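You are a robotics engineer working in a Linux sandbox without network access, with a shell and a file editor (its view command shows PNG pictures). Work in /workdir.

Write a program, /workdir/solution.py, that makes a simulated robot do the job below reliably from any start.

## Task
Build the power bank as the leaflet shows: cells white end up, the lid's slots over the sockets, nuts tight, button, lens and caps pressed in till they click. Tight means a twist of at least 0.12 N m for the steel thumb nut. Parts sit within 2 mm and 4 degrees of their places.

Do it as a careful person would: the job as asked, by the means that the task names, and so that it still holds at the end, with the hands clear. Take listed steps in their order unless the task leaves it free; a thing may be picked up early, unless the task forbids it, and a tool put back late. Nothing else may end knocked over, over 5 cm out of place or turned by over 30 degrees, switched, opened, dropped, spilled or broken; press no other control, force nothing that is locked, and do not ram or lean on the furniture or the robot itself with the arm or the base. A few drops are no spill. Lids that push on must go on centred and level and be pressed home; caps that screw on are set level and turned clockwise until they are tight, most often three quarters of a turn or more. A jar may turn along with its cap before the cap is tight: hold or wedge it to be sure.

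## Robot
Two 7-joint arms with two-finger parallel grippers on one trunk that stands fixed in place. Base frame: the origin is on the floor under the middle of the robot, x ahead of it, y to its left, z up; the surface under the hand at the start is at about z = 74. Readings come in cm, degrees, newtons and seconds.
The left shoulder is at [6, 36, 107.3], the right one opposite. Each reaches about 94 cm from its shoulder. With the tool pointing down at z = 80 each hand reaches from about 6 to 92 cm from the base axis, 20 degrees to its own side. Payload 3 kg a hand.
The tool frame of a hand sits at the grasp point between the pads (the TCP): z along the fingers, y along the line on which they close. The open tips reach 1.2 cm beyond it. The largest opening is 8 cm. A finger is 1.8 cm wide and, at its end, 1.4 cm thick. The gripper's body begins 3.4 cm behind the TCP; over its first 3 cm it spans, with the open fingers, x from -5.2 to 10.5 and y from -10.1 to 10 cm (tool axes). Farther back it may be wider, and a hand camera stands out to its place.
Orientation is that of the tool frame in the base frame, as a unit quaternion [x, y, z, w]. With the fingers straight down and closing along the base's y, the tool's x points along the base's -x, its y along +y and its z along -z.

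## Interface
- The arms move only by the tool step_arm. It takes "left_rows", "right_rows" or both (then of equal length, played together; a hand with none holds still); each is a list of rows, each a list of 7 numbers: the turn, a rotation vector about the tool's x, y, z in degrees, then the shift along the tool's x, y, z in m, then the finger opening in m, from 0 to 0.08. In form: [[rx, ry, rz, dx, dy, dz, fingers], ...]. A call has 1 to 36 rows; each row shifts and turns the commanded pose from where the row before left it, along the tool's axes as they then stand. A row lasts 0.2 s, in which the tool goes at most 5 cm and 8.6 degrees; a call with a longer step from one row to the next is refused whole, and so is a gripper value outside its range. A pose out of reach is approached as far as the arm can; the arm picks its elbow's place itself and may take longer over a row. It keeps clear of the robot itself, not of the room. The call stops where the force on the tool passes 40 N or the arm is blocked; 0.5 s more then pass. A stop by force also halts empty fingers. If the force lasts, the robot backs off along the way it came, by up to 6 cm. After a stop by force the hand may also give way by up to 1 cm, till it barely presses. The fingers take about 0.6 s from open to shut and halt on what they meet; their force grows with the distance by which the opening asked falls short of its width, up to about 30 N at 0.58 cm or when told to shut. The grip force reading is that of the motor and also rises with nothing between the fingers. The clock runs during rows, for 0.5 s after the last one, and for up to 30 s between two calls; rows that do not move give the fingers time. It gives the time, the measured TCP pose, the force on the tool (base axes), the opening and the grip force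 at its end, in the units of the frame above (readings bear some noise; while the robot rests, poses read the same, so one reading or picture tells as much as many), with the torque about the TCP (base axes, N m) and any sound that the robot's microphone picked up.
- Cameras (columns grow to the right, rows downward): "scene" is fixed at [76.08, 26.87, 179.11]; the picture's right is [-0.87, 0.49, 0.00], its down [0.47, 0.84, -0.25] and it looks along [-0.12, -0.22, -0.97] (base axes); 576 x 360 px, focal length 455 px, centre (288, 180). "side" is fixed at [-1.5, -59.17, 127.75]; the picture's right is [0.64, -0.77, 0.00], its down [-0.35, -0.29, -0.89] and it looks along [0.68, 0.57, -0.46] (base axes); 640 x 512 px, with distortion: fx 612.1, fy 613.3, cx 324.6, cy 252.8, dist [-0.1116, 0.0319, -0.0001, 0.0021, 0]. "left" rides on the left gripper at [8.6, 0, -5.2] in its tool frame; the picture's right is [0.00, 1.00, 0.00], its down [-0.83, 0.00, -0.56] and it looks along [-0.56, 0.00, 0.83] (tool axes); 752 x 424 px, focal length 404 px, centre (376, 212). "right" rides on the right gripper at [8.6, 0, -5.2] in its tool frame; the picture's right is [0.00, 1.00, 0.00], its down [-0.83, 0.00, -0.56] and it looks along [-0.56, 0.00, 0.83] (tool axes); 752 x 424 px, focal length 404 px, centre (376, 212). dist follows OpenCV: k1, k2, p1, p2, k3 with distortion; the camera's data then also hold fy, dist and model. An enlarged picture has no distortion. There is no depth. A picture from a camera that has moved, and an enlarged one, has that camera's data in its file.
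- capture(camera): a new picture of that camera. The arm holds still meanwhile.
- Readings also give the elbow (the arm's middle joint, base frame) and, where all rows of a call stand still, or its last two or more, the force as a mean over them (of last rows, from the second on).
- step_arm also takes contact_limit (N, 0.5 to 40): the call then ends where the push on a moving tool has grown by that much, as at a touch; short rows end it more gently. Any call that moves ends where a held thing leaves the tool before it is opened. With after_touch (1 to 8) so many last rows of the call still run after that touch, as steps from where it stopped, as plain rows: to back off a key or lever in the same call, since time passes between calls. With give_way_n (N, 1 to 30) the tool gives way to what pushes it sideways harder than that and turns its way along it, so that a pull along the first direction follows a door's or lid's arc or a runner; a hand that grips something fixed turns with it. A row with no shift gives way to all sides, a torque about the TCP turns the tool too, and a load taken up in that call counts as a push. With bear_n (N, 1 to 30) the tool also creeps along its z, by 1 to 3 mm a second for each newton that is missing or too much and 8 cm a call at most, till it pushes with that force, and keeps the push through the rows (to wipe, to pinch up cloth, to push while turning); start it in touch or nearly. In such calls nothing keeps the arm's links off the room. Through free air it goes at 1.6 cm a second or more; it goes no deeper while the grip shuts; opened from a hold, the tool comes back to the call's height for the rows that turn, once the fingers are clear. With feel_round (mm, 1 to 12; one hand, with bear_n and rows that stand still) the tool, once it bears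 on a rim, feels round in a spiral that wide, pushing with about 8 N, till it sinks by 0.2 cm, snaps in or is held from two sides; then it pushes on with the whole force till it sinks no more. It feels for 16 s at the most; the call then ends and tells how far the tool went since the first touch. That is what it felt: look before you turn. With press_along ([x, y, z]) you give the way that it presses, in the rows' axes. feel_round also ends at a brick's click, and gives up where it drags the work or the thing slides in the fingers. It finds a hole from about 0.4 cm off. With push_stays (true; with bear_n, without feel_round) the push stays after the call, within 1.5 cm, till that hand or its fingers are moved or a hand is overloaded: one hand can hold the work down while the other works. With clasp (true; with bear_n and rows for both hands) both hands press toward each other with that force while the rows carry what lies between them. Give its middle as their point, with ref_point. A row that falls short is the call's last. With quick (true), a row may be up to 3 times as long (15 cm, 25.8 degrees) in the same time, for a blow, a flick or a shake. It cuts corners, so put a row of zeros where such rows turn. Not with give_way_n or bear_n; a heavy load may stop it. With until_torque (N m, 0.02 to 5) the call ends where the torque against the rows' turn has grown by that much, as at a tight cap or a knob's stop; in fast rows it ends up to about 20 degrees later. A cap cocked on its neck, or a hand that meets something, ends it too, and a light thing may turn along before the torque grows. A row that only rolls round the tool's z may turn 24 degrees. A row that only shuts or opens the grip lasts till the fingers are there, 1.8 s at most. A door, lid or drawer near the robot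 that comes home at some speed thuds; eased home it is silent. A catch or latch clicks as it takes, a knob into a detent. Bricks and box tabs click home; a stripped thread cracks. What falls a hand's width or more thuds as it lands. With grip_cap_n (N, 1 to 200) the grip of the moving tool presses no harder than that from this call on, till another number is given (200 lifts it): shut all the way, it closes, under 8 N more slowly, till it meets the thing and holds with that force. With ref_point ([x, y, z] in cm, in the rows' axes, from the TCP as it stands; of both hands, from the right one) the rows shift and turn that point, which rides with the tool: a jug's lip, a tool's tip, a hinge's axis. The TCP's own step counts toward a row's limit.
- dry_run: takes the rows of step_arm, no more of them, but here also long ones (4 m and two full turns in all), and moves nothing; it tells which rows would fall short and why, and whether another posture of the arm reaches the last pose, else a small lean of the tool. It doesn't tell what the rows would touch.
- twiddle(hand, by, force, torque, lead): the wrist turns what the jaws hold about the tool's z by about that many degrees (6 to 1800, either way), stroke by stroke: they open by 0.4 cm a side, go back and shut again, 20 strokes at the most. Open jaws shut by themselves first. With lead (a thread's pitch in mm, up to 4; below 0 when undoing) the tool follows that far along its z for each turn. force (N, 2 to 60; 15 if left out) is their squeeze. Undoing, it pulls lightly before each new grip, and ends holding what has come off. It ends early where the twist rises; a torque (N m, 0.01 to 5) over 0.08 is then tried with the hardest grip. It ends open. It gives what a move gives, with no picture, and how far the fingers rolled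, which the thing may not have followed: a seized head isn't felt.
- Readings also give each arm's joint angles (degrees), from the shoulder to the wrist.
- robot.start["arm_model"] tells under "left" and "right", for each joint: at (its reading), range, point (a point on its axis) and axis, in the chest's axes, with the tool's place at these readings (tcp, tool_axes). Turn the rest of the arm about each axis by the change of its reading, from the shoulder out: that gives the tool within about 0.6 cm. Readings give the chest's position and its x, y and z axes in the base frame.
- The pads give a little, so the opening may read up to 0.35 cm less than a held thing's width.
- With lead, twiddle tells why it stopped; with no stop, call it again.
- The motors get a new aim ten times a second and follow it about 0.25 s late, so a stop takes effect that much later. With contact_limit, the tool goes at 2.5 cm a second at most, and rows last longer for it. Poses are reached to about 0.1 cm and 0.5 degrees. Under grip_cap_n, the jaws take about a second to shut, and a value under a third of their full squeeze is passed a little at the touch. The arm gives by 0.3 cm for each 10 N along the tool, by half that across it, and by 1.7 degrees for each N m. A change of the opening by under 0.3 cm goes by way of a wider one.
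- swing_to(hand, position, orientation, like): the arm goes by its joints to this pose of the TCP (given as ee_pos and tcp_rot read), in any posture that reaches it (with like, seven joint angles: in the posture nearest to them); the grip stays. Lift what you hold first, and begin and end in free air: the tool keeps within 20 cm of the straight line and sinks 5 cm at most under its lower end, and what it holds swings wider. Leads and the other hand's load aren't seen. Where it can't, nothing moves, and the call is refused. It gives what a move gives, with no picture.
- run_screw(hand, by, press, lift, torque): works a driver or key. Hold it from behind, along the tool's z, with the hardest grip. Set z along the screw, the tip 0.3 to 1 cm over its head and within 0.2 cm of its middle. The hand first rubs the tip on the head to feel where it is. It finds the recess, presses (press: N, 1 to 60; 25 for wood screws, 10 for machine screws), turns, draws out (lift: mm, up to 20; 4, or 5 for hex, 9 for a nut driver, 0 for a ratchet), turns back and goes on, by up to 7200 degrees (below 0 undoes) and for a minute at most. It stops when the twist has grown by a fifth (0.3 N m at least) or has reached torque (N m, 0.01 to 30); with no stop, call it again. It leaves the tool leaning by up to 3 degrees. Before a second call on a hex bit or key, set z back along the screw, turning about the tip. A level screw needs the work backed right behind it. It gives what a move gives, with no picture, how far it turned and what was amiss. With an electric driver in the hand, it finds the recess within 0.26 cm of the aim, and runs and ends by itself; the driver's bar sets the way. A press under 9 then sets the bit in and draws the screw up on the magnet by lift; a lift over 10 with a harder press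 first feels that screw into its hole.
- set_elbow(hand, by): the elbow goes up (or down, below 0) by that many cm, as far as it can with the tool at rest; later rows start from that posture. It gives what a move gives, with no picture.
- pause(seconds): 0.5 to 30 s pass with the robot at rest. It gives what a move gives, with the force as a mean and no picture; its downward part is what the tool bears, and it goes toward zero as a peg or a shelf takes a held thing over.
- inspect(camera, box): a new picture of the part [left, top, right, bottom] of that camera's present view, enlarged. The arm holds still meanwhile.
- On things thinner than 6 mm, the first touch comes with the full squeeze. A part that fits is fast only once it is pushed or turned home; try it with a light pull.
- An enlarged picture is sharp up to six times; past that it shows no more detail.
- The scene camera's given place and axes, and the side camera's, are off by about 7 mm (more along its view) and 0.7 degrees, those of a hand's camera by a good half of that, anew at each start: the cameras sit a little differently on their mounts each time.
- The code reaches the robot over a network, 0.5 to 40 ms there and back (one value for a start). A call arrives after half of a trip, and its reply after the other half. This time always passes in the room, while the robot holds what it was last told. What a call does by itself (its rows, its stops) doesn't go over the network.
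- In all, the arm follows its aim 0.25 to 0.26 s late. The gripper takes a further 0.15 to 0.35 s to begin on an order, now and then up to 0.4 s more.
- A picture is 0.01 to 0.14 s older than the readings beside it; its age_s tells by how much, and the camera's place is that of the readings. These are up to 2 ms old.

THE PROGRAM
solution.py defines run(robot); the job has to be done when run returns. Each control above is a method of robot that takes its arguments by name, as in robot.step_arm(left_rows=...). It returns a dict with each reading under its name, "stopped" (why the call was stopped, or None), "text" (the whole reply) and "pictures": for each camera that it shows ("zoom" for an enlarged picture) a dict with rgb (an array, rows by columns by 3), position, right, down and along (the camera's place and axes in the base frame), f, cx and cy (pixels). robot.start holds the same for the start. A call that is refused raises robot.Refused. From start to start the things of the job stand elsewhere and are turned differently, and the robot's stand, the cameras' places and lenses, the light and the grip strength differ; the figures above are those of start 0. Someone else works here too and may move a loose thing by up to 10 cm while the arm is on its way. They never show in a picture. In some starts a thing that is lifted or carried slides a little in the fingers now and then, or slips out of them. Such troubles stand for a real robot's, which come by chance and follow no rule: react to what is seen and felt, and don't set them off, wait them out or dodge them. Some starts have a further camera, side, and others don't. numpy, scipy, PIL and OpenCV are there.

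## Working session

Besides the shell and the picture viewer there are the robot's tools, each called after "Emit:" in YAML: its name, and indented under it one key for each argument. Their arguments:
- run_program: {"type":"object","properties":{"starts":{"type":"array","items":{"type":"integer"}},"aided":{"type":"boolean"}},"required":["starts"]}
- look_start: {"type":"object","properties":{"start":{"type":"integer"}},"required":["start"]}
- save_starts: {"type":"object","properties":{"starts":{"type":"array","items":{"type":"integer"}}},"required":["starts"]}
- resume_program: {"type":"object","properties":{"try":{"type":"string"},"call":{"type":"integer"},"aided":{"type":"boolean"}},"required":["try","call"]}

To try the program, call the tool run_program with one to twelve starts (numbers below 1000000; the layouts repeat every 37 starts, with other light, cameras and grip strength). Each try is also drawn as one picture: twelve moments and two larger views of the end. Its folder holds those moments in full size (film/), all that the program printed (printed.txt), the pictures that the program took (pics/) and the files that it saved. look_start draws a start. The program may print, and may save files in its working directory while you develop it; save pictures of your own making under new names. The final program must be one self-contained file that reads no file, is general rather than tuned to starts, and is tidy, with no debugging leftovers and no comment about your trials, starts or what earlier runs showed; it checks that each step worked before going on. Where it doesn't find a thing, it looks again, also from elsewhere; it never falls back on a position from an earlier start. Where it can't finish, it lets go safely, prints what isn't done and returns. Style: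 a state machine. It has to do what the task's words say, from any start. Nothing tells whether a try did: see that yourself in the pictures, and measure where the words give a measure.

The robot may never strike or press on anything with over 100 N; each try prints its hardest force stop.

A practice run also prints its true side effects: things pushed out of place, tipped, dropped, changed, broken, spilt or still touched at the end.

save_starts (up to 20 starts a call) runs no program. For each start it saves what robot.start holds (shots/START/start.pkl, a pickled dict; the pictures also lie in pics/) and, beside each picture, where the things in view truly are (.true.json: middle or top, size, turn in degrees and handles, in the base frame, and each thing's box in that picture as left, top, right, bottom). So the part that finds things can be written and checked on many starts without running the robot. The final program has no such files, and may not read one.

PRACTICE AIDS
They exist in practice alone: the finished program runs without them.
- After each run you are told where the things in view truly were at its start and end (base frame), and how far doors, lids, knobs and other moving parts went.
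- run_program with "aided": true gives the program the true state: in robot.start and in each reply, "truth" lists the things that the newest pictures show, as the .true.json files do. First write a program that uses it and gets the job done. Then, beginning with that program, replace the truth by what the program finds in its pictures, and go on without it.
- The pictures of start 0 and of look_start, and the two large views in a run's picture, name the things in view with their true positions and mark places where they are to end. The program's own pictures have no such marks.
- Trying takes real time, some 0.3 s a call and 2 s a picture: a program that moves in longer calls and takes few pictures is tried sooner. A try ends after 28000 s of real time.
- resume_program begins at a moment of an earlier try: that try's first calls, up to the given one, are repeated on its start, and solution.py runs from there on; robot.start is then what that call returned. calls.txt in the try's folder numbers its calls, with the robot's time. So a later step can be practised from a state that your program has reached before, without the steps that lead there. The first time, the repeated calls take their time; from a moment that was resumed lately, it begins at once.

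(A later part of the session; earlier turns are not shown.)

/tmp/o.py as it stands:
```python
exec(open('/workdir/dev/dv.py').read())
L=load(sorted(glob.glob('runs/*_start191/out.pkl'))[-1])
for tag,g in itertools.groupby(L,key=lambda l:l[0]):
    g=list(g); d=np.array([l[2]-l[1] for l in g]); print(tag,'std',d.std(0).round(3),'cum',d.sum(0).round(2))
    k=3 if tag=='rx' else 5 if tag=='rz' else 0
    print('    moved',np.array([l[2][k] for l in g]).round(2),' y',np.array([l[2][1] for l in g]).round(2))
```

```bash
cd /workdir; cat src/d_vision.py; cat dev/dbg.py dev/xl.py dev/o.py dev/mk dev/lg dev/lk.py
```

```text
# ----------------------------------------------------------------------------------------------
# Pictures, and the fitting of shapes to their edges
# ----------------------------------------------------------------------------------------------

FAINT_EDGE = 1.5                                    # a change of colour (Lab) below this is grain
EDGE_WEIGHTS = np.float32([1.0, 1.5, 1.5])
TABLE_COLOUR, TABLE_LAB = np.array([178, 173, 158]), np.array([71, -1, 8.5])
READING_SPREAD = np.array([0.008] * 3 + [0.035] * 3)    # how far a reading of the tool's pose may be off


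class View:
    """A picture of a hand's camera. `mount` is the camera's pose in the tool's frame."""

    def __init__(self, picture, tool, mount, screens=()):
        self.rgb = np.ascontiguousarray(picture["rgb"])
        self.f = float(picture["f"])
        self.centre = np.array([picture["cx"], picture["cy"]], float) - 0.5
        self.size = np.array(self.rgb.shape[1::-1])
        self.tool = tool
        self.screens = list(screens)    # (shape, pose) of what stands in the way, such as the fingers
        self.gain = np.ones(3, np.float32)
        self.set_mount(mount)

    def set_mount(self, mount):
        self.pose = self.tool @ mount
        self.eye = self.pose[:3, 3]

    @property
    @lru_cache(8)
    def lab(self):
        return cv2.cvtColor(cv2.GaussianBlur(self.rgb.astype(np.float32) / 255, (0, 0), 0.7), cv2.COLOR_RGB2Lab)

    def balance(self, furniture):
        """Takes the colour cast out of `colours`, by the bare table."""
        bare = self.open & ~self.cover(furniture, 0.5)
        if bare.mean() > 0.03:
            self.gain = np.float32(TABLE_COLOUR / np.maximum(np.median(self.rgb[bare], axis=0), 20))

    def colours(self, pixels=None):
        """The Lab colours at these pixels, or of the whole picture at half its size."""
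        small = cv2.pyrDown(self.rgb)
        rgb = small if pixels is None else self.sample(pixels[None] / 2, small)
        return cv2.cvtColor(np.minimum(rgb * self.gain / 255, 1), cv2.COLOR_RGB2Lab)

    def project(self, points):
        local = (np.asarray(points, float) - self.eye) @ self.pose[:3, :3]
        return self.centre + self.f * local[..., :2] / np.maximum(local[..., 2:], 1e-3)

    def rays(self, pixels):
        xy = (np.asarray(pixels, float) - self.centre) / self.f
        return np.concatenate([xy, np.ones(xy.shape[:-1] + (1,))], -1) @ self.pose[:3, :3].T

    def on_level(self, pixels, z):
        rays = self.rays(pixels)
        return self.eye + rays * (z - self.eye[2]) / np.minimum(rays[..., 2:], -1e-3)

    def scale(self, point):
        """Pixels to the cm at that point."""
        return self.f / max((point - self.eye) @ self.pose[:3, 2], 1.0)

    def shows(self, points, margin=3, screens=()):
        points = np.atleast_2d(points)
        pixels = self.project(points)
        shown = ((pixels > margin) & (pixels < self.size - 1 - margin)).all(1)
        shown[shown] = in_sight(points[shown], self.eye, [*self.screens, *screens])
        return shown

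    def cover(self, things, margin_cm=0.0):
        """The mask of the pixels that these (shape, pose) pairs take up."""
        mask = np.zeros(self.rgb.shape[:2], np.uint8)
        for shape, pose in things:
            width = 1 + 2 * round(margin_cm * self.scale(pose[:3, 3]))
            for corners in shape.corners:
                pixels = np.clip(self.project(apply(pose, corners)), -3e4, 3e4)
                hull = cv2.convexHull(np.round(pixels).astype(np.int32))
                cv2.polylines(cv2.fillConvexPoly(mask, hull, 1), [hull], True, 1, min(width, 200))
        return mask > 0

    @cached_property
    def open(self):
        """Where the picture is not taken up by the hand's own fingers."""
        return ~self.cover(self.screens, 0.12)

    @lru_cache(12)
    def edge_field(self, blur):
        """For each pixel: how clearly an edge runs there, as a vector at twice its normal's angle, and if it shows."""
        sharp = max(0.6, blur / 3)
        lab = cv2.GaussianBlur(self.lab, (0, 0), sharp)
        across, down = (cv2.Sobel(lab, -1, k, 1 - k, scale=(0.6 + sharp) / 4) for k in (1, 0))
        xx, yy, xy = (cv2.transform(a * b, EDGE_WEIGHTS[None] ** 2) for a, b in ((across, across), (down, down), (across, down)))
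        weight = self.open / (xx + yy + (5 * FAINT_EDGE) ** 2)
        layers = cv2.merge([(xx - yy) * weight, 2 * xy * weight, np.float32(self.open)])
        return cv2.GaussianBlur(layers, (0, 0), 0.7 * blur)

    def visible_edges(self, shape, pose, screens=(), framed=True):
        """The shape's edge points that this view should show, and the edges' normals in the picture."""
        eye = apply(inverse(pose), self.eye)
        points, tangents = shape.edges(eye)
        keep = shape.visible(points, tangents, eye)
        if framed:
            keep[keep] = self.shows(apply(pose, points[keep]), screens=screens)
        points, tangents = points[keep], tangents[keep]
        along = self.project(apply(pose, points + 0.01 * tangents)) - self.project(apply(pose, points))
        along /= np.maximum(np.linalg.norm(along, axis=1, keepdims=True), 1e-9)
        return points, np.c_[along[:, 1], -along[:, 0]]

    def sample(self, pixels, image=None):
        pixels = np.ascontiguousarray(pixels, np.float32)
        return cv2.remap(self.lab if image is None else image, pixels, None, cv2.INTER_LINEAR,
                         borderMode=cv2.BORDER_REPLICATE)

    def edge_strength(self, pixels, normals, reach):
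        """The change of colour across each edge point, at every whole offset up to reach."""
        offsets = np.arange(-reach - 1, reach + 2)
        grid = pixels[:, None] + offsets[None, :, None] * normals[:, None]
        along = np.c_[-normals[:, 1], normals[:, 0]][:, None]
        profile = sum(self.sample(grid + k * along) for k in (-1.5, 0, 1.5)) / 3
        change = (profile[:, 2:] - profile[:, :-2]) * EDGE_WEIGHTS
        return np.linalg.norm(change, axis=2)

    def find_edges(self, pixels, normals, reach):
        """For each edge point: the offset of the nearest good edge along its normal, and its strength."""
        strength = self.edge_strength(pixels, normals, reach + 1)
        middle = strength[:, 1:-1]
        peaks = (middle >= strength[:, :-2]) & (middle >= strength[:, 2:])
        offsets = np.arange(-reach, reach + 1)
        worth = np.sqrt(middle) * peaks * np.exp(-0.5 * (offsets / (0.8 * reach)) ** 2)
        best, rows = worth.argmax(1), np.arange(len(pixels))
        before, top, after = (strength[rows, best + k] for k in range(3))
        fraction = 0.5 * (before - after) / np.minimum(before - 2 * top + after, -1e-6)
        return offsets[best] + np.clip(fraction, -0.5, 0.5), top * peaks[rows, best]


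@dataclass
class Matches:
    """Edge points of a shape paired with the edges of one picture, in linear form."""
    misses: np.ndarray          # pixels from each picture edge to the shape's edge
    weights: np.ndarray
    by_thing: np.ndarray        # how the misses change with a twist of the shape's pose
    by_camera: np.ndarray       # and with a twist of the camera's
    scale: float


def match_edges(view, shape, pose, reach_cm, screens=()):
    points, normals = view.visible_edges(shape, pose, screens)
    scale = view.scale(pose[:3, 3])
    if not len(points):
        return Matches(np.zeros(0), np.zeros(0), np.zeros((0, 6)), np.zeros((0, 6)), scale)
    offsets, strength = view.find_edges(view.project(apply(pose, points)), normals,
                                        int(np.clip(reach_cm * scale, 2, 60)))
    to_camera = inverse(view.pose) @ pose
    seen = apply(to_camera, points)
    slope = view.f / seen[:, 2:] * np.c_[normals, -(normals * seen[:, :2]).sum(1) / seen[:, 2]]
    own = slope @ to_camera[:3, :3]
    return Matches(-offsets, np.clip((strength - FAINT_EDGE) / (2 * FAINT_EDGE), 0, 1),
                   np.c_[own, np.radians(np.cross(points, own))],
                   -np.c_[slope, np.radians(np.cross(seen, slope))], scale)


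def robust_step(matches, columns, prior_offset, prior_spread, reach_cm):
    """The change of the unknowns that best removes the misses. Each view may also be off by a reading's error."""
    size, count = len(prior_spread), len(matches)
    rows = []
    for k, (match, column) in enumerate(zip(matches, columns)):
        own = np.zeros((len(match.misses), 6 * count))
        own[:, 6 * k:6 * k + 6] = match.by_camera
        rows.append(np.c_[column, own])
    slopes = np.vstack(rows)
    misses = np.concatenate([m.misses for m in matches])
    sure = np.concatenate([m.weights for m in matches])
    width = np.concatenate([np.full(len(m.misses), max(0.8, 0.25 * reach_cm * m.scale)) for m in matches])
    stiffness = np.r_[prior_spread, np.tile(READING_SPREAD, count)] ** -2.0
    offset = np.r_[prior_offset, np.zeros(6 * count)]
    step = np.zeros(len(offset))
    for soften in (3, 2, 1.5, 1, 1, 1):
        weights = sure / (1 + ((misses + slopes @ step) / (soften * width)) ** 2) ** 2 / (1.5 * width) ** 2
        normal = slopes.T @ (slopes * weights[:, None]) + np.diag(stiffness)
        step = np.linalg.solve(normal, -slopes.T @ (weights * misses) - stiffness * offset)
    return step[:size]


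def narrowing(reach_cm, finest=0.04):
    while reach_cm > finest:
        yield reach_cm
        reach_cm *= 0.7
    yield finest


def fit_pose(views, shape, pose, spread, reach_cm, screens=(), about=None):
    """Moves the pose till the shape's edges lie on the pictures'.

    `spread` is how far it may be off at first, as shifts and turns of the frame `about` (its own if left out).
    """
    first = pivot = pose if about is None else about
    link = inverse(pose) @ pivot
    carry = np.kron(np.eye(2), link[:3, :3])
    carry[:3, 3:] = np.radians(np.cross(link[:3, 3], link[:3, :3].T).T)
    for reach in narrowing(reach_cm):
        matches = [match_edges(view, shape, pivot @ inverse(link), reach, screens) for view in views]
        pivot = pivot @ twist(robust_step(matches, [m.by_thing @ carry for m in matches],
                                          untwist(inverse(first) @ pivot), np.asarray(spread, float), reach))
    return pivot @ inverse(link)


def edge_hits(views, shape, pose, screens=(), within_cm=0.03):
    """For each visible edge point of the shape, how well a picture bears it out, from 0 to 1."""
    matches = [match_edges(view, shape, pose, 2 * within_cm, screens) for view in views]
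    return np.concatenate([m.weights * (np.abs(m.misses) < max(1.2, within_cm * m.scale)) for m in matches])


def support(views, shape, pose, screens=(), within_cm=0.03):
    """The share of the shape's visible edges that the pictures bear out."""
    hits = edge_hits(views, shape, pose, screens, within_cm)
    return float(hits.sum() / max(len(hits), 20))


def sweep(views, shape, poses, radius, step, count):
    """Slides the shape from each of the poses over the level, and returns the likeliest placings, best first."""
    xs, ys = (np.arange(-r, r + step / 2, step) for r in np.broadcast_to(radius, 2))
    offsets = np.stack(np.meshgrid(xs, ys), -1).reshape(-1, 2).astype(np.float32)
    fields = [view.edge_field(max(1, round(step * view.scale(poses[0][:3, 3])))) for view in views]
    found = []
    for pose in poses:
        sums = np.zeros((len(offsets), 2), np.float32)
        for view, field in zip(views, fields):
            points, normals = view.visible_edges(shape, pose, framed=False)
            some = np.linspace(0, len(points) - 1, min(len(points), 90)).astype(int)
            points, (nx, ny) = apply(pose, points[some]), normals[some].T.astype(np.float32)
            middle = view.project(points)
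            slopes = np.stack([view.project(points + e / 2) - view.project(points - e / 2) for e in (EX, EY)])
            pixels = (offsets @ slopes.reshape(2, -1).astype(np.float32)).reshape(len(offsets), -1, 2)
            seen = cv2.remap(field, pixels + middle.astype(np.float32), None, cv2.INTER_NEAREST)
            weights = np.zeros((len(points), 3, 2), np.float32)
            weights[:, 0, 0], weights[:, 1, 0], weights[:, 2, 1] = nx * nx - ny * ny, 2 * nx * ny, 1
            sums += seen.reshape(len(offsets), -1) @ weights.reshape(-1, 2) / len(points)
        hits, shown = sums.T
        score = (hits / np.maximum(shown + 0.2, 1.0)).reshape(len(ys), len(xs))
        peaks = np.flatnonzero(score == cv2.dilate(score, np.ones((5, 5))))
        found += [(score.flat[k], shift(*offsets[k]) @ pose) for k in peaks[np.argsort(-score.flat[peaks])[:2]]]
    return [pose for _, pose in sorted(found, key=lambda pair: -pair[0])[:count]]


def rough_mount(views, shape, pose, mount):
    """A first guess of a camera's mount and a standing shape's pose, from where each view alone shows the shape."""
    marks = np.vstack(shape.corners)[::7]
    seen = []
    for view in views:
        view.set_mount(mount)
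        fits = [fit_pose([view], shape, guess, [0.3, 0.3, 0.3, 0.5, 0.5, 2], 0.2)
                for guess in sweep([view], shape, [pose], 1.8, 0.12, 2)]
        seen.append(view.project(apply(max(fits, key=lambda fit: support([view], shape, fit, within_cm=0.05)), marks)))

    def misses(x):
        moved = apply(pose @ flat(x[0], x[1], 0, x[2]), marks)
        for view in views:
            view.set_mount(mount @ twist(x[3:]))
        return np.concatenate([x[3:] / 0.4, *((view.project(moved) - pixels).ravel() / view.scale(pose[:3, 3]) / 0.2
                                              for view, pixels in zip(views, seen))])

    x = least_squares(misses, np.zeros(9), loss="soft_l1", f_scale=0.5).x
    return pose @ flat(x[0], x[1], 0, x[2]), mount @ twist(x[3:])


def fit_mount(views, finger_views, shape, pose, spread, mount, reach_cm):
    """Fits a camera's mount and a shape's pose together. Finger views are (view, the fingers' shape)."""
    first_pose, first_mount = pose, mount
    for reach in narrowing(reach_cm):
        for view in [*views, *(view for view, _ in finger_views)]:
            view.set_mount(mount)
        of_shape = [match_edges(view, shape, pose, reach) for view in views]
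        of_fingers = [match_edges(view, fingers, view.tool, reach / 2) for view, fingers in finger_views]
        columns = [np.c_[m.by_thing, m.by_camera] for m in of_shape]
        columns += [np.c_[0 * m.by_thing, m.by_camera] for m in of_fingers]
        offset = np.r_[untwist(inverse(first_pose) @ pose), untwist(inverse(first_mount) @ mount)]
        step = robust_step(of_shape + of_fingers, columns, offset, np.r_[spread, [0.5] * 6], reach)
        pose, mount = pose @ twist(step[:6]), mount @ twist(step[6:])
    for view in [*views, *(view for view, _ in finger_views)]:
        view.set_mount(mount)
    return pose, mount


# ---- debug wrapper ----
import io,resource,traceback,os
class Spy:
    def __init__(s,robot,n=0): s.robot=robot; s.start=robot.start; s.Refused=robot.Refused; s.n=n; s.t=robot.start.get('time_s',0)
< truncated lines 286-290 >
...{e}'); raise
            s.t=r.get('time_s',s.t)
            if 'truth' in r and r['truth']: s.truth=r['truth']
            if name in('capture','inspect'): return r
            txt=' | '.join(l for l in r['text'].split('\n') if l and not l.startswith(('left_','right_','chest','time_s','truth','left joints','right joints')))
            txt=txt.replace("the force on the tool changed by as much as was asked; the commanded pose now lies on the row's line, as far along as the tool got",'TOUCH')
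            if name=='dry_run':
                if 'every row is in reach' not in txt: note(f'   #{s.n} dry {txt[:260]}')
                return r
            hs=[h for h in('left','right') if h+'_rows' in k or k.get('hand')==h]; o={a:b for a,b in k.items() if not a.endswith('_rows') and a!='hand'}
            d=[]
            for h in hs:
                H=getattr(JOB.rig,h); p=np.array(r[h+'_ee_pos'])
                d.append(f"{h[0].upper()}{len(k.get(h+'_rows',[]))} {p[0]:.2f},{p[1]:.2f},{p[2]-74:.2f} err{(p-H.aim[:3,3]).round(2)} F{np.round(r.get(h+'_mean force',r[h+'_ft_force']),1)} w{r[h+'_width']} q{','.join(str(round(a)) for a in r[h+'_joint angles'])}")
            note(f"   #{s.n} {s.t:.0f}s {name[:4]} {' '.join(d)} {o or ''} {txt[:300]}")
            return r
        return f
def note(*a):
    with open('log.txt','a') as f: print(*a,file=f)
def globs():
    g={f'k{i}':k for i,k in enumerate(KINDS)}; g.update({f's{i}':k.shape for i,k in enumerate(KINDS)}); g.update({f'step{i}':s for i,s in enumerate(STEPS)})
    g.update(BASE=BASE,TRAY=TRAY,RACK=RACK,LEAFLET=LEAFLET); return g
def snap(J,state):
    ids={id(v):k for k,v in globs().items()}; ids.update({id(J.rig):'rig',id(J.rig.left):'left',id(J.rig.right):'right'})
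    class P(pickle.Pickler):
        def persistent_id(s,o):
            if isinstance(o,type) and o.__name__ in globals() and globals()[o.__name__] is o and o.__module__==Job.__module__: return 'class:'+o.__name__
            return ids.get(id(o))
        def reducer_override(s,o):
            if type(o).__module__==Job.__module__ and not isinstance(o,type):
                return (object.__new__,(type(o),),o.__dict__)
            return NotImplemented
    b=io.BytesIO(); d={k:v for k,v in J.__dict__.items() if k not in('rig','pictures','trouble') and not callable(v)}
    P(b).dump(dict(job=d,hands={h.name:{k:v for k,v in h.__dict__.items() if k!='rig'} for h in J.rig.hands}))
    with open('states.pkl','ab') as f: pickle.dump((J.rig.robot.n,state,b.getvalue()),f)
def unsnap(J,blob):
    g=globs(); g.update(rig=J.rig,left=J.rig.left,right=J.rig.right)
    class U(pickle.Unpickler):
        def persistent_load(s,k): return globals()[k[6:]] if k.startswith('class:') else g[k]
    d=U(io.BytesIO(blob)).load(); J.__dict__.update(d['job'])
    for h in J.rig.hands: h.__dict__.update(d['hands'][h.name])
def stream(path):
    with open(path,'rb') as f:
        while True:
            try: yield pickle.load(f)
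            except EOFError: return
def shot(tag,views,kind,before,after,score):
    vs=[dict(view=1,png=cv2.imencode('.jpg',v.rgb,[1,96,cv2.IMWRITE_JPEG_SAMPLING_FACTOR,cv2.IMWRITE_JPEG_SAMPLING_FACTOR_444])[1].tobytes(),f=v.f,cx=v.centre[0]+.5,cy=v.centre[1]+.5,tool=v.tool,mount=inverse(v.tool)@v.pose,width=getattr(v,'width',8)) for v in views]
    with open('looks.pkl','ab') as f: pickle.dump(dict(n=JOB.rig.robot.n,tag=tag,views=vs,kind=kind.name,before=before,after=after,score=score),f)
    note(f"  look#{JOB.rig.robot.n} {tag} {kind.name} score {score:.2f} moved",None if after is None else np.r_[after[:3,3]-before[:3,3],untwist(after@inverse(before))[3:]].round(2))
RECENT=[]
_pic2=Hand.picture
def _picture2(self,box=None):
    v=_pic2(self,box); RECENT.append(v); del RECENT[:-4]; return v
Hand.picture=_picture2
def pmode(p):
    u=p.pose[2,:3]; k=np.abs(u).argmax(); return ('+-'[int(u[k]<0)]+'xyz'[k])+('' if abs(u[k])>.997 else f'~{math.degrees(math.acos(abs(u[k]))):.0f}')
def mdesc(m): return f"{m.name}{m.hand.name[0].upper()}t{angle_between(m.tool[:3,2],-EZ):.0f}y{tool_yaw(m.tool):.0f}o{m.opening:.2f}^{m.rise:.2f}c{m.cost:.1f}"
_route=Planner.route
def route(self,starts,*a,**k):
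    r=_route(self,starts,*a,**k); note('  route',r and (pmode(r[0].part),r[0].part.middle.round(2)),r and ' > '.join(map(mdesc,r))); return r
Planner.route=route
def run(robot):
    global JOB
    n=0
    if RESUME:
        n,sname,blob=[x for x in stream(f'/workdir/{RESUME[0]}/states.pkl') if x[0]==RESUME[1]][RESUME[2] if len(RESUME)>2 else -1]
        fake=dict(f=403.7,cx=376,cy=212,rgb=np.zeros((424,752,3))); robot.start['pictures']=dict(left=fake,right=fake)
    J=JOB=Job(Spy(robot,n)); events=[]
    if RESUME:
        unsnap(J,blob)
        for h in J.rig.hands: h.read(robot.start)
    instrument(J)
    def wrapstate(name):
        f=getattr(J,name)
        def g():
            kn=J.step.kind.name if J.steps else ''
            note(f"== #{J.rig.robot.n} {J.rig.robot.t:.0f}s cpu{time.process_time():.0f} {name} {kn}({len(STEPS)-len(J.steps)})")
            if name in SNAPS: snap(J,name)
            try: return f()
            except Setback as e:
                note('!! SETBACK',e); events.append(f'#{J.rig.robot.n} {e}')
                if SKIP and 'no way' in str(e) and J.step.kind.small and not J.held: J.steps.pop(0); return J.choose
                raise
            except J.rig.robot.Refused as e: events.append(f'#{J.rig.robot.n} refused {e}'); raise
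        g.__name__=name; setattr(J,name,g)
    for name in STATES:
        if hasattr(J,name): wrapstate(name)
    if RESUME: J.survey,first=getattr(J,sname),J.survey; old=J.survey; J.survey=lambda:(setattr(J,'survey',first),old)[1]
    try: J.run()
    except Exception: print(traceback.format_exc()[-900:])
    print(f'{J.rig.robot.t:.0f}s calls {J.rig.robot.n} cpu {time.process_time():.0f} MB {resource.getrusage(0).ru_maxrss//1000}',*events[:8],sep='; ')
STATES='survey calibrate take_stock choose examine plan pick hand_over put_down drag push seat tighten press check find_lid recover let_go give_up finish report'.split()
SNAPS={'choose','plan','press','tighten','check','recover','finish','seat'}
def instrument(J):
    cal,ts,lih,hov,inp,fl=J.calibrate,J.take_stock,J.look_in_hand,J.hover,J.in_place,J.find_lid
    def take_stock():
        if not os.path.exists('out.pkl'): keep('out',dict(truth=J.rig.robot.start.get('truth'),survey=[dict(hand=h.name,full=w,tiles=t) for h,w,t in J.pictures],cal={h.name:dict(mount=h.mount,base=J.datum) for h in J.rig.hands}))
        s=ts(); B=J.bench; note('  stock',' '.join(f'{p.kind.name[:4]}{pmode(p)}@{p.middle[0]:.1f},{p.middle[1]:.1f}:{p.score:.2f}' for p in B.loose),'missing',[k.name for k in KINDS if B.missing(k)]); return s
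    J.take_stock=take_stock
    def look_in_hand(helper=None):
        held=J.held; before=held.part.pose; r=lih(helper); shot('hand',RECENT[-2 if helper else -1:],held.kind,before,held.part.pose,r); return r
    J.look_in_hand=look_in_hand
    global fit_part
    _fp=fit_part
    def hover():
        global fit_part
        def fp(views,kind,guess,*a,**k):
            r=_fp(views,kind,guess,*a,**k); shot('hover',views,kind,guess,r.pose,r.score); return r
        fit_part=fp
        try: return hov()
        finally: fit_part=_fp
    J.hover=hover
    def in_place(views,target,*a,**k):
        r=inp(views,target,*a,**k); shot('place',views,target.kind,target.pose,r and r.pose,r.score if r else 0); return r
    J.in_place=in_place
    _rep=Bench.replace
    def replace(B,suspect,part):
        shot('examine',RECENT[-2:],part.kind if part else suspect.kind,suspect.pose,part and part.pose,part.score if part else 0); return _rep(B,suspect,part)
    Bench.replace=replace
RESUME=None; SKIP=False
# ---- development helpers (not part of the solution) ----
import pickle,time
np.set_printoptions(precision=3,suppress=True,linewidth=170)
def keep(name,obj):
    def slim(o):
        if isinstance(o,View):
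            return dict(view=1,png=cv2.imencode('.png',o.rgb)[1].tobytes(),f=o.f,cx=o.centre[0]+.5,cy=o.centre[1]+.5,tool=o.tool,mount=inverse(o.tool)@o.pose,width=getattr(o,'width',None))
        if isinstance(o,dict): return {k:slim(v) for k,v in o.items()}
        if isinstance(o,(list,tuple)): return [slim(v) for v in o]
        return o
    pickle.dump(slim(obj),open(name+'.pkl','wb'))
_pic=Hand.picture
def _picture(self,box=None):
    v=_pic(self,box); v.width=self.width; return v
Hand.picture=_picture
def said(rig):
    skip=('left_','right_','chest','time_s','truth','left joints','right joints')
    return ' | '.join(l for l in rig.reply['text'].split('\n') if l and not l.startswith(skip))
def rig0(robot):
    if 'left' not in robot.start.get('pictures',{}):
        fake=dict(f=403.7,cx=376,cy=212,rgb=np.zeros((424,752,3)))
        robot.start['pictures']=dict(left=fake,right=fake)
    rig=Rig(robot); N=rig.left.mount
    rig.right.mount=N@twist([-0.319,-0.071,0.2,0.181,0.167,-0.225]); rig.left.mount=N@twist([-0.211,-0.194,-0.187,-0.015,-0.189,0.022])
    return rig
BASE0=flat(69.003,5.005,74.0,-90.02)
def lift(p,dz): return shift(0,0,dz)@p
def at_z(p,z): return placed(p,np.r_[p[:2,3],z])
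def travel(h,goal,z=96,**k):
    z=max(z,goal[2,3]); return h.move(at_z(h.aim,max(z,h.aim[2,3])),at_z(goal,z),goal,**k)
def err(h,goal=None): 
    g=h.aim if goal is None else goal; return np.r_[h.pose[:3,3]-g[:3,3],untwist(h.pose@inverse(g))[3:]]
def log(h,tag,goal=None): print(tag,'z',round(h.pose[2,3]-TABLE,2),'err',err(h,goal).round(2),'F',h.force.round(1),'w',h.width,'gf',h.rig.reply[h.name+'_gripper_force'],'t',h.rig.reply['time_s'],said(h.rig))
def grip(yaw,tip): return pointing((0,0,tip+FINGER_TIP),-EZ,yaw)
OUT={}
def xpick(h,shape,P,g,wide,tag,spread=[.3,.3,.05,1,1,3],cap=15,rnd=False):
    travel(h,lift(P@g,5),opening=wide,rest=2)
    v=h.zoom(apply(P,shape.skin),.6); Q=fit_pose([v],shape,P,spread,.3); print(tag,'found',untwist(inverse(P)@Q),support([v],shape,Q)); OUT[tag+'_pre']=v
    P=placed(P,Q[:3,3]) if rnd else Q
    goal=P@g
    h.move(lift(goal,.8),pace=2); s=h.move(goal,pace=.4,contact_limit=5); log(h,'at')
    h.move(opening=0,rest=1,grip_cap_n=cap); log(h,'shut')
    g=inverse(P)@h.pose; g[1,3]=0 if abs(g[1,1])>.9 else g[1,3]
    h.move(lift(h.aim,2),pace=1); 
    return g
def xinhand(h,shape,g,tag,spread=[.2,.1,.1,2,2,2]):
    P=h.pose@inverse(g); v=h.zoom(apply(P,shape.skin),.4); OUT[tag+'_in']=v
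    Q=fit_pose([v],shape,P,spread,.2); print(tag,'in hand',untwist(inverse(P)@Q),support([v],shape,Q)); OUT[tag+'_inpose']=Q
    return inverse(Q)@h.pose
def xput(h,shape,S,g,tag,entry,release,wide,limit=4,spread=[.2,.1,.1,2,2,2]):
    travel(h,lift(S@g,entry+1.5),rest=2,pace=3,z=max(96,(S@g)[2,3]+entry+2))
    g=xinhand(h,shape,g,tag,spread); goal=S@g
    h.move(lift(goal,entry+.5),pace=1); h.move(lift(goal,entry+.2),pace=.2); log(h,'near')
    s=h.move(lift(goal,release),pace=0.15 if entry-release<2 else .3,contact_limit=limit); log(h,'down',goal)
    if wide is not None:
        h.move(opening=wide,rest=3); h.move(lift(h.aim,4),pace=1.5,rest=2); xcheck(h,shape,S,tag)
    return g
def xcheck(h,shape,S,tag):
    v=h.zoom(apply(S,shape.skin),.6); OUT[tag+'_seat']=v
    Q=fit_pose([v],shape,S,[.15,.15,.3,1,1,1],.3); print(tag,'seated',untwist(inverse(S)@Q),support([v],shape,Q))
def park(h): travel(h,pointing((42,38*h.side,108)),z=102)
_said=said
def said(rig): return _said(rig).replace('the force on the tool changed by as much as was asked; the commanded pose now lies on the row\'s line, as far along as the tool got','TOUCH')
def truthof(rig,name,near):
    t=[t for t in rig.reply.get('truth',[]) if name in t['name']] if isinstance(rig.reply.get('truth'),list) else [t for t in rig.reply['truth']['things'] if name in t['name']]
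    return min(t,key=lambda t:distance(t['centre'][:2],near[:2]))
def xget(h,name,shape,P,g,wide,tag,**k):
    for attempt in range(4):
        travel(h,lift(P@g,5),opening=wide,rest=2)
        try:
            t=truthof(h.rig,name,P[:3,3])
            if distance(t['centre'][:2],P[:2,3])>.25: print('moved',t); P=flat(*t['centre'][:2],P[2,3],yaw_of(P)+wrap(t['yaw']-yaw_of(P),180))
        except Exception as e: print('no truth',e)
        G=xpick(h,shape,P,g,wide,tag,**k); w=h.width
        s=h.move(lift(h.aim,3),pace=2,rest=3); log(h,'lifted')
        if h.width>.5*w and w>.05: return G
    raise RuntimeError('lost')
SKIP=True; MAX_SETBACKS=2
#!/bin/bash
cd /workdir; cat src/*.py dev/xl.py "$@" > solution.py; python3 -m py_compile solution.py && wc -l solution.py
#!/bin/bash
# lg run from to : compact log
awk -v a=$2 -v b=${3:-99999} '{if(match($0,/#[0-9]+/)){n=substr($0,RSTART+1,RLENGTH-1)+0}} n>=a&&n<=b' /workdir/runs/$1/log.txt | sed -E "s/\{.contact_limit.: ([0-9.]+)\}/cl\1/; s/; the commanded pose is now the measured one//; s/ +/ /g; s/\[ /[/g; s/array//; s/stopped in row/@row/; s/ \((left|right) hand\)//" | cut -c1-${W:-210}
exec(open('/workdir/dev/dv.py').read())
def stream(path):
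    with open(path,'rb') as f:
        while True:
            try: yield pickle.load(f)
            except EOFError: return
def fatv(o):
    v=View(dict(o,rgb=cv2.imdecode(np.frombuffer(o['png'],np.uint8),1)),o['tool'],o['mount'],[(finger_solids(o['width']),o['tool'])]); v.width=o['width']; return v
def looks(run,ns=None,tag=None,kind=None):
    for L in stream(f'/workdir/runs/{run}/looks.pkl'):
        if (ns is None or L['n'] in ns) and (tag is None or L['tag']==tag) and (kind is None or L['kind']==kind):
            L['views']=[fatv(v) for v in L['views']]; L['k']=KIND[L['kind']]; yield L
def state(run,n,i=-1):
    import io
    g={f'k{i}':k for i,k in enumerate(KINDS)}; g.update({f's{i}':k.shape for i,k in enumerate(KINDS)}); g.update({f'step{i}':s for i,s in enumerate(STEPS)}); g.update(BASE=BASE,TRAY=TRAY,RACK=RACK,LEAFLET=LEAFLET)
    class R:
        Refused=KeyError
        start=dict(pictures={h:dict(f=403.7,cx=376,cy=212,rgb=np.zeros((424,752,3))) for h in('left','right')},**{h+k:v for h in('left','right') for k,v in(('_ee_pos',[42,40,108]),('_tcp_rot',[0,1,0,0]),('_width',8),('_ft_force',[0,0,0]),('_joint angles',[0]*7))})
    J=Job(R); g.update(rig=J.rig,left=J.rig.left,right=J.rig.right)
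    class U(pickle.Unpickler):
        def persistent_load(s,k): return globals()[k[6:]] if k.startswith('class:') else g[k]
    m,name,blob=[x for x in stream(f'/workdir/runs/{run}/states.pkl') if x[0]<=n][i]
    d=U(io.BytesIO(blob)).load(); J.__dict__.update(d['job'])
    for h in J.rig.hands: h.__dict__.update(d['hands'][h.name])
    return J
if __name__=='__main__' and len(sys.argv)>1 and sys.argv[0].endswith('lk.py'):
    ims=[]
    for a in sys.argv[1:]:
        run,ns=a.split(':')
        for L in looks(run,list(map(int,ns.split(',')))):
            for v in L['views']: ims.append(label(overlay(v,[(L['k'].shape,L['before'] if L['after'] is None else L['after'])],gain=1.2),f"{run[-3:]} #{L['n']} {L['tag']} {L['score']:.2f}"))
    grid(ims,2 if len(ims)<=4 else 3,scale=.8 if len(ims)<=4 else .62)
```

```bash
cd /workdir; head -14 dev/dbg.py; echo ------; cat dev/dv.py; echo ------; cat dev/tplan.py; echo ------; cat dev/mock.py; echo -----; cat dev/mkb.py; ls data; ls runs | tail -12
```

```text
# ---- debug wrapper ----
import io,resource,traceback,os
class Spy:
    def __init__(s,robot,n=0): s.robot=robot; s.start=robot.start; s.Refused=robot.Refused; s.n=n; s.t=robot.start.get('time_s',0)
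    def __getattr__(s,name):
        def f(**k):
            s.n+=1
            try: r=getattr(s.robot,name)(**k)
            except s.Refused as e: note(f'   #{s.n} {name} REFUSED {e}'); raise
            s.t=r.get('time_s',s.t)
            if 'truth' in r and r['truth']: s.truth=r['truth']
            if name in('capture','inspect'): return r
            txt=' | '.join(l for l in r['text'].split('\n') if l and not l.startswith(('left_','right_','chest','time_s','truth','left joints','right joints')))
            txt=txt.replace("the force on the tool changed by as much as was asked; the commanded pose now lies on the row's line, as far along as the tool got",'TOUCH')
------
import glob,pickle,sys,os,time,json
_src=''.join(open(f).read() for f in sorted(glob.glob('/workdir/src/*.py')))
open('/tmp/_src.py','w').write(_src)
exec(compile(_src,'/tmp/_src.py','exec'))
np.set_printoptions(precision=3,suppress=True,linewidth=160)
def load(f): return pickle.load(open(f,'rb'))
def toolof(r,h):
    T=shift(*r[h+'_ee_pos']); T[:3,:3]=Rotation.from_quat(r[h+'_tcp_rot']).as_matrix(); return T
NOM=twist([8.645,0,-5.24,-26.82,-26.82,87.1])
def oldview(f,m=None):
    p=load(f); g=frame(p['position'],p['along'],p['right'])
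    return View(p,g@inverse(NOM),NOM if m is None else NOM@twist(m))
def overlay(view,items,scale=1,gain=1.0,own=True):
    im=np.clip(255*(view.rgb[:,:,::-1]/255.)**(1/gain),0,255).astype(np.uint8)
    im=cv2.resize(im,None,fx=scale,fy=scale,interpolation=cv2.INTER_CUBIC)
    for k,(shape,pose) in enumerate(items):
        others=[it for j,it in enumerate(items) if j!=k] if own else []
        pts,n=view.visible_edges(shape,pose,others)
        for p in view.project(apply(pose,pts)):
            q=((p+0.5)*scale-0.5)*16
            cv2.circle(im,(int(q[0]),int(q[1])),14,[(0,255,255),(255,0,255),(255,255,0)][k%3],-1,cv2.LINE_AA,4)
    return im
def grid(ims,cols,out='/workdir/v/a.png',rot=False,scale=1):
    ims=list(ims)
    if rot: ims=[i[::-1,::-1] for i in ims]
    h=max(i.shape[0] for i in ims); w=max(i.shape[1] for i in ims)
    ims=[np.pad(i,((0,h-i.shape[0]),(0,w-i.shape[1]),(0,0))) for i in ims]
    while len(ims)%cols: ims.append(np.zeros_like(ims[0]))
    im=np.vstack([np.hstack(ims[i:i+cols]) for i in range(0,len(ims),cols)])
    if scale!=1: im=cv2.resize(im,None,fx=scale,fy=scale,interpolation=cv2.INTER_AREA)
    cv2.imwrite(out,im)
def label(im,t,org=(4,14)):
    im=np.ascontiguousarray(im); cv2.putText(im,str(t),org,0,0.5,(0,0,0),3); cv2.putText(im,str(t),org,0,0.5,(0,255,255),1); return im
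def dimfit(groups,p0,reaches,fixed=(),sig=0.15):
    """groups: list of (views, build(p)->(shape,pose), screens). Fits the numbers in p on edges."""
    names=[k for k in p0 if k not in fixed]; p=dict(p0)
    for reach in reaches:
        ms=[];cols=[]
        for views,build,screens in groups:
            shape,pose=build(p)
            alt=[build({**p,k:p[k]+1e-4}) for k in names]
            for v in views:
                eye=apply(inverse(pose),v.eye); P,T=shape.edges(eye)
                keep=shape.visible(P,T,eye); keep[keep]=v.shows(apply(pose,P[keep]),screens=screens)
                pts,n=v.visible_edges(shape,pose,screens); m=match_edges(v,shape,pose,reach,screens)
                base=(v.project(apply(pose,P[keep]))*n).sum(1); J=[]
                for s,po in alt:
                    Q,_=s.edges(apply(inverse(po),v.eye))
                    J.append(((v.project(apply(po,Q[keep]))*n).sum(1)-base)/1e-4 if len(Q)==len(P) else 0*base)
                ms.append(m); cols.append(np.array(J).T.reshape(len(base),len(names)))
        sp=np.array([2. if k.rstrip('0123456789') in('x','y','z','yaw','tx','ty') else sig for k in names])
        st=robust_step(ms,cols,np.zeros(len(names)),sp,reach)
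        for k,d in zip(names,st): p[k]+=float(d)
    print('median px',[round(float(np.median(np.abs(m.misses[m.weights>.5]))),2) for m in ms if (m.weights>.5).any()][:16]); print({k:round(v,3) for k,v in p.items() if k in names})
    return p
def got(f):
    def fat(o):
        if isinstance(o,dict) and o.get('view')==1:
            v=View(dict(o,rgb=cv2.imdecode(np.frombuffer(o['png'],np.uint8),1)),o['tool'],o['mount'],[(finger_solids(o['width']),o['tool'])]); v.width=o['width']; return v
        if isinstance(o,dict): return {k:fat(v) for k,v in o.items()}
        if isinstance(o,list): return [fat(v) for v in o]
        return o
    return fat(load(f))
def bgr(v,gain=1.0): return overlay(v,[],gain=gain)

def scene(s):
    """survey views with calibrated mounts"""
    f=[f for f in sorted(glob.glob(f'/workdir/runs/*_start{s}/out.pkl')) if os.path.getsize(f)>5e6][-1]; o=got(f)
    cal='/032_' in f and load('/workdir/data/cal.pkl').get(s) or {**{h:c['mount'] for h,c in o['cal'].items()},'base':o['cal']['right']['base']}
    for q in o['survey']:
        for v in [q['full'],*q['tiles']]: v.set_mount(cal[q['hand']])
    o['base']=cal['base']; o['fulls']=[q['full'] for q in o['survey']]; o['tiles']=[t for q in o['survey'] for t in q['tiles']]
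    return o
def ortho(views,z=74.,res=8,xr=(28,104),yr=(-66,56)):
    xs=np.arange(xr[1],xr[0],-1/res); ys=np.arange(yr[1],yr[0],-1/res)
    P=np.stack([*np.meshgrid(xs,ys,indexing='ij'),np.full((len(xs),len(ys)),z)],-1)
    best=np.full(P.shape[:2],1e9); im=np.zeros(P.shape[:2]+(3,),np.uint8)
    for v in views:
        px=v.project(P).astype(np.float32); ok=cv2.remap(v.open.astype(np.uint8),px[...,0],px[...,1],cv2.INTER_NEAREST)>0
        d=np.where(ok,np.linalg.norm(P-v.eye,axis=2),1e9); m=d<best; best[m]=d[m]
        im[m]=cv2.remap(v.rgb[:,:,::-1],px[...,0],px[...,1],cv2.INTER_LINEAR)[m]
    return im
def tri(*pairs):
    A=np.zeros((3,3));b=np.zeros(3)
    for v,px in pairs:
        d=unit(v.rays(px)); M=np.eye(3)-np.outer(d,d); A+=M; b+=M@v.eye
    return np.linalg.solve(A,b)
def bench(s):
    d=load(f'/workdir/data/bench{s}.pkl'); B=Bench(d['base']); B.furniture={k:p for k,p in zip((LEAFLET,TRAY,RACK),d['furn']) if p is not None}
    B.loose=[Part([k for k in KINDS if k.name==n][0],p,sc) for n,p,sc in d['loose']]; return B
def crop(v,pt,half,px=120,items=(),gain=1.3):
    c=v.project(pt); r=half*v.scale(pt); k=px/(2*r)
    M=np.array([[k,0,px/2-k*c[0]],[0,k,px/2-k*c[1]]]); im=cv2.warpAffine(bgr(v,gain),M,(px,px),flags=cv2.INTER_CUBIC)
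    for sh,po in items:
        for q in v.project(apply(po,v.visible_edges(sh,po)[0]))@M[:,:2].T+M[:,2]: cv2.circle(im,(int(q[0]*16),int(q[1]*16)),10,(0,255,255),-1,cv2.LINE_AA,4)
    return im
def oblique(vs,pt):
    c=[v for v in vs if v.shows(pt,margin=25)[0]]
    return sorted(c,key=lambda v:-distance(v.eye[:2],pt[:2]))

def mode(p):
    u=p.pose[2,:3]; k=np.abs(u).argmax(); return ('+-'[int(u[k]<0)]+'xyz'[k])+('' if abs(u[k])>.997 else f'~{math.degrees(math.acos(abs(u[k]))):.0f}')
KIND={k.name:k for k in KINDS}
------
exec(open('/workdir/dev/dv.py').read())
class FakeRobot:
    start=dict(pictures={h:dict(f=403.7,cx=376,cy=212,rgb=np.zeros((424,752,3))) for h in('left','right')},**{h+k:v for h in('left','right') for k,v in(('_ee_pos',[42,40,108]),('_tcp_rot',[0,1,0,0]),('_width',8),('_joint angles',[0]*7))})
def desc(m): return f"{m.name[:4]}{m.hand.name[0].upper()}"+(f"t{angle_between(m.tool[:3,2],-EZ):.0f}" if angle_between(m.tool[:3,2],-EZ)>5 else '')+(f"^{m.rise:.2f}" if m.rise>.01 else '')+(f"{m.slide[:2].round().astype(int).tolist()}" if m.name=='drag' else '')
def simulate(s,verbose,B=None,first=0):
    B=B or bench(s); rig=Rig(FakeRobot); out=[s]; T=time.time(); steps=STEPS[first:]; n=0
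    for p in B.loose: p.sure=True
    while steps and n<60:
        step=steps[0]; n+=1
        t=time.time(); own=[p for p in B.loose if p.kind is step.kind]; r=own and next_route(rig,B,steps,B.base,None,[])
        if not r:
            out.append(f"**{step.kind.name} NONE {[(mode(p),p.middle.round(1).tolist()) for p in own]}({time.time()-t:.0f}s)"); B.loose=[p for p in B.loose if p not in own[:1]]
        else:
            p=r[0].part; B.loose.remove(p); cost=sum(m.cost for m in r)
            if verbose or p.kind is not step.kind or r[0].name=='drag' or cost>9.5 or time.time()-t>4: out.append(f"{'' if p.kind is step.kind else f'@{20-len(steps)}:'}{p.kind.name[:4]}{mode(p)}:"+'>'.join(map(desc,r))+f"={cost:.1f}"+(f"({time.time()-t:.0f}s)" if time.time()-t>3 else ''))
            if r[0].name=='drag':
                q=Part(p.kind,shift(*r[0].slide)@p.pose if distance((p.middle+r[0].slide)[:2],r[0].result.middle[:2])>1 else r[0].result.pose,sure=True); B.loose.append(q); continue
            if r[-1].name=='put_down': r[-1].part.sure=True; B.loose.append(r[-1].part); continue
        B.built.append(Part(step.kind,B.base@shift(*step.place))); steps=steps[1:]
    print(*out,f'{time.time()-T:.0f}s',flush=True)
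if __name__=='__main__' and sys.argv[0].endswith('tplan.py'):
    for s in sys.argv[1:]: simulate(abs(int(s)),int(s)<0)
------
exec(open('/workdir/dev/dv.py').read())
class Mock:
    class Refused(Exception): pass
    def __init__(s):
        s.P={'left':pointing((42,40,108)),'right':pointing((42,-40,108))}; s.W={'left':8.,'right':8.}; s.t=0; s.calls=0; s.pics=0; s.job=None; s.worst=[]
        s.start=s.reply(); s.start['pictures']={h:s.pic() for h in s.P}
    def pic(s): return dict(f=403.7,cx=376,cy=212,rgb=np.zeros((424,752,3),np.uint8))
    def reply(s,stopped=None,text=''):
        r=dict(stopped=stopped,text=text,time_s=s.t)
        for h,p in s.P.items(): r.update({h+'_ee_pos':p[:3,3].tolist(),h+'_tcp_rot':Rotation.from_matrix(p[:3,:3]).as_quat().tolist(),h+'_width':s.W[h],h+'_ft_force':[0,0,0],h+'_ft_torque':[0,0,0],h+'_gripper_force':0})
        return r
    def step_arm(s,**k):
        s.calls+=1; n=0; J=s.job; text=''
        for h in s.P:
            rows=k.get(h+'_rows',[]); hand=getattr(J.rig,h); assert len(rows)<=36
            rel=table_relief([t for t in J.bench.things(but=J.move.part if J.move else None)]) if rows else None
            tt=0
            for r in rows:
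                d=np.linalg.norm(r[3:6])*100; a=np.linalg.norm(r[:3]); assert d<=5 and a<=8.6,(d,a)
                s.P[h]=s.P[h]@twist([*(np.array(r[3:6])*100),*r[:3]]); tt+=max(.2,d/2.5 if 'contact_limit' in k else 0)
                i=rel.intrusion(body_points(hand,s.P[h]),0)
                if i>0: s.worst.append((J.now,'body',round(float(i),2)))
                if not hand.reaches(s.P[h]) and hand.stretch(s.P[h])>71.8: s.worst.append((J.now,'reach',round(hand.stretch(s.P[h]),1)))
                o=J.rig.other(hand); dd=np.linalg.norm(body_points(hand,s.P[h])[::9,None]-body_points(o,s.P[o.name])[::9],axis=2).min()
                if dd<2: s.worst.append((J.now,'hands',round(float(dd),1)))
            if rows:
                w=rows[-1][6]*100
                if w>0: s.W[h]=w
                elif J.now in('pick','hand_over') and hand is J.move.hand: s.W[h]=J.move.result.hold.width-.05
                elif not(J.held and J.held.hand is hand): s.W[h]=0.
                n=max(n,tt)
        s.t+=n+.5
        if J.now=='press' and k.get('contact_limit',0)>=3: return s.reply(None,'heard: snap')
        return s.reply()
    def twiddle(s,**k): s.calls+=1; s.t+=k['by']/15; s.tw=getattr(s,'tw',0)+1; s.W[k['hand']]=2.6; return s.reply(None,'rose to the torque' if s.tw%3==0 else '')
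    def dry_run(s,**k): s.calls+=1; return dict(text='every row is in reach')
    def capture(s,camera): s.pics+=1; return dict(pictures={camera:s.pic()})
    def inspect(s,camera,box): s.pics+=1; return dict(pictures={'zoom':s.pic()})
    def pause(s,seconds): s.t+=seconds; return s.reply()
fit_pose=lambda views,shape,pose,*a,**k: pose
support=lambda *a,**k:.9
edge_hits=lambda *a,**k: np.full(50,.9)
colour_match=lambda *a,**k:1.
def fit_near(views,kind,point,radius,levels,screens,step,thorough,hunch=None): return Part(kind,hunch,.9 if kind is M.job.bench.suspect(M.job.step.kind).kind else .5,10)
View.balance=lambda *a:None
def go(s,verbose):
    global M
    M=Mock(); J=M.job=Job(M); J.bench=bench(s); J.datum=J.bench.base
    for p in J.bench.loose: p.sure=p.kind not in(BAR,NUT,BUTTON,LENS,CAP)
    state=J.choose; T=time.process_time(); spent=Counter()
    while state:
        J.now=state.__name__; t=M.t; c=M.calls; p=M.pics; kn=J.step.kind.name if J.steps else ''
        try: nxt=state()
        except Setback as e: print('  SETBACK',kn,e); J.steps.pop(0); J.held=None; nxt=J.choose
        spent[J.now]+=M.t-t
        if verbose and M.calls>c: print(f'{kn:14s}{J.now:10s} {M.t-t:5.1f}s calls {M.calls-c} pics {M.pics-p}')
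        state=nxt
    print(s,f't {M.t:.0f} calls {M.calls} pics {M.pics} cpu {time.process_time()-T:.0f}',{k:round(v) for k,v in spent.items() if v},Counter((a,b) for a,b,c in M.worst),max([c for a,b,c in M.worst if b=='body']+[0]),flush=True)
for s in sys.argv[1:]: go(abs(int(s)),int(s)<0)
-----
exec(open('/workdir/dev/lk.py').read())
for run in sys.argv[1:]:
    s=int(run.split('start')[1]); J=state(run,10**6,0); B=J.bench
    ex={}
    for L in stream(f'/workdir/runs/{run}/looks.pkl'):
        if L['tag']=='examine' and L['after'] is not None:
            for p in B.loose:
                if p.kind in lookalikes(KIND[L['kind']]) and distance(p.pose[:3,3],L['before'][:3,3])<.3: p.kind=KIND[L['kind']]; p.pose=L['after']
    pickle.dump(dict(base=B.base,furn=[B.furniture.get(k) for k in(LEAFLET,TRAY,RACK)],loose=[(p.kind.name,p.pose,p.score) for p in B.loose]),open(f'/workdir/data/bench{185+s%37}.pkl','wb'))
    print(s,185+s%37,[k.name for k in KINDS if B.missing(k)])
bench185.pkl
bench186.pkl
bench187.pkl
bench188.pkl
bench189.pkl
bench190.pkl
bench191.pkl
bench192.pkl
bench193.pkl
bench194.pkl
bench195.pkl
bench196.pkl
bench197.pkl
bench198.pkl
bench199.pkl
bench200.pkl
bench201.pkl
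bench202.pkl
bench203.pkl
bench204.pkl
bench205.pkl
bench206.pkl
bench207.pkl
bench208.pkl
cal.pkl
fx.pkl
037_start203
037_start204
037_start222
037_start226
037_start227
038_start204
038_start206
038_start208
038_start209
038_start222
038_start226
038_start227
```

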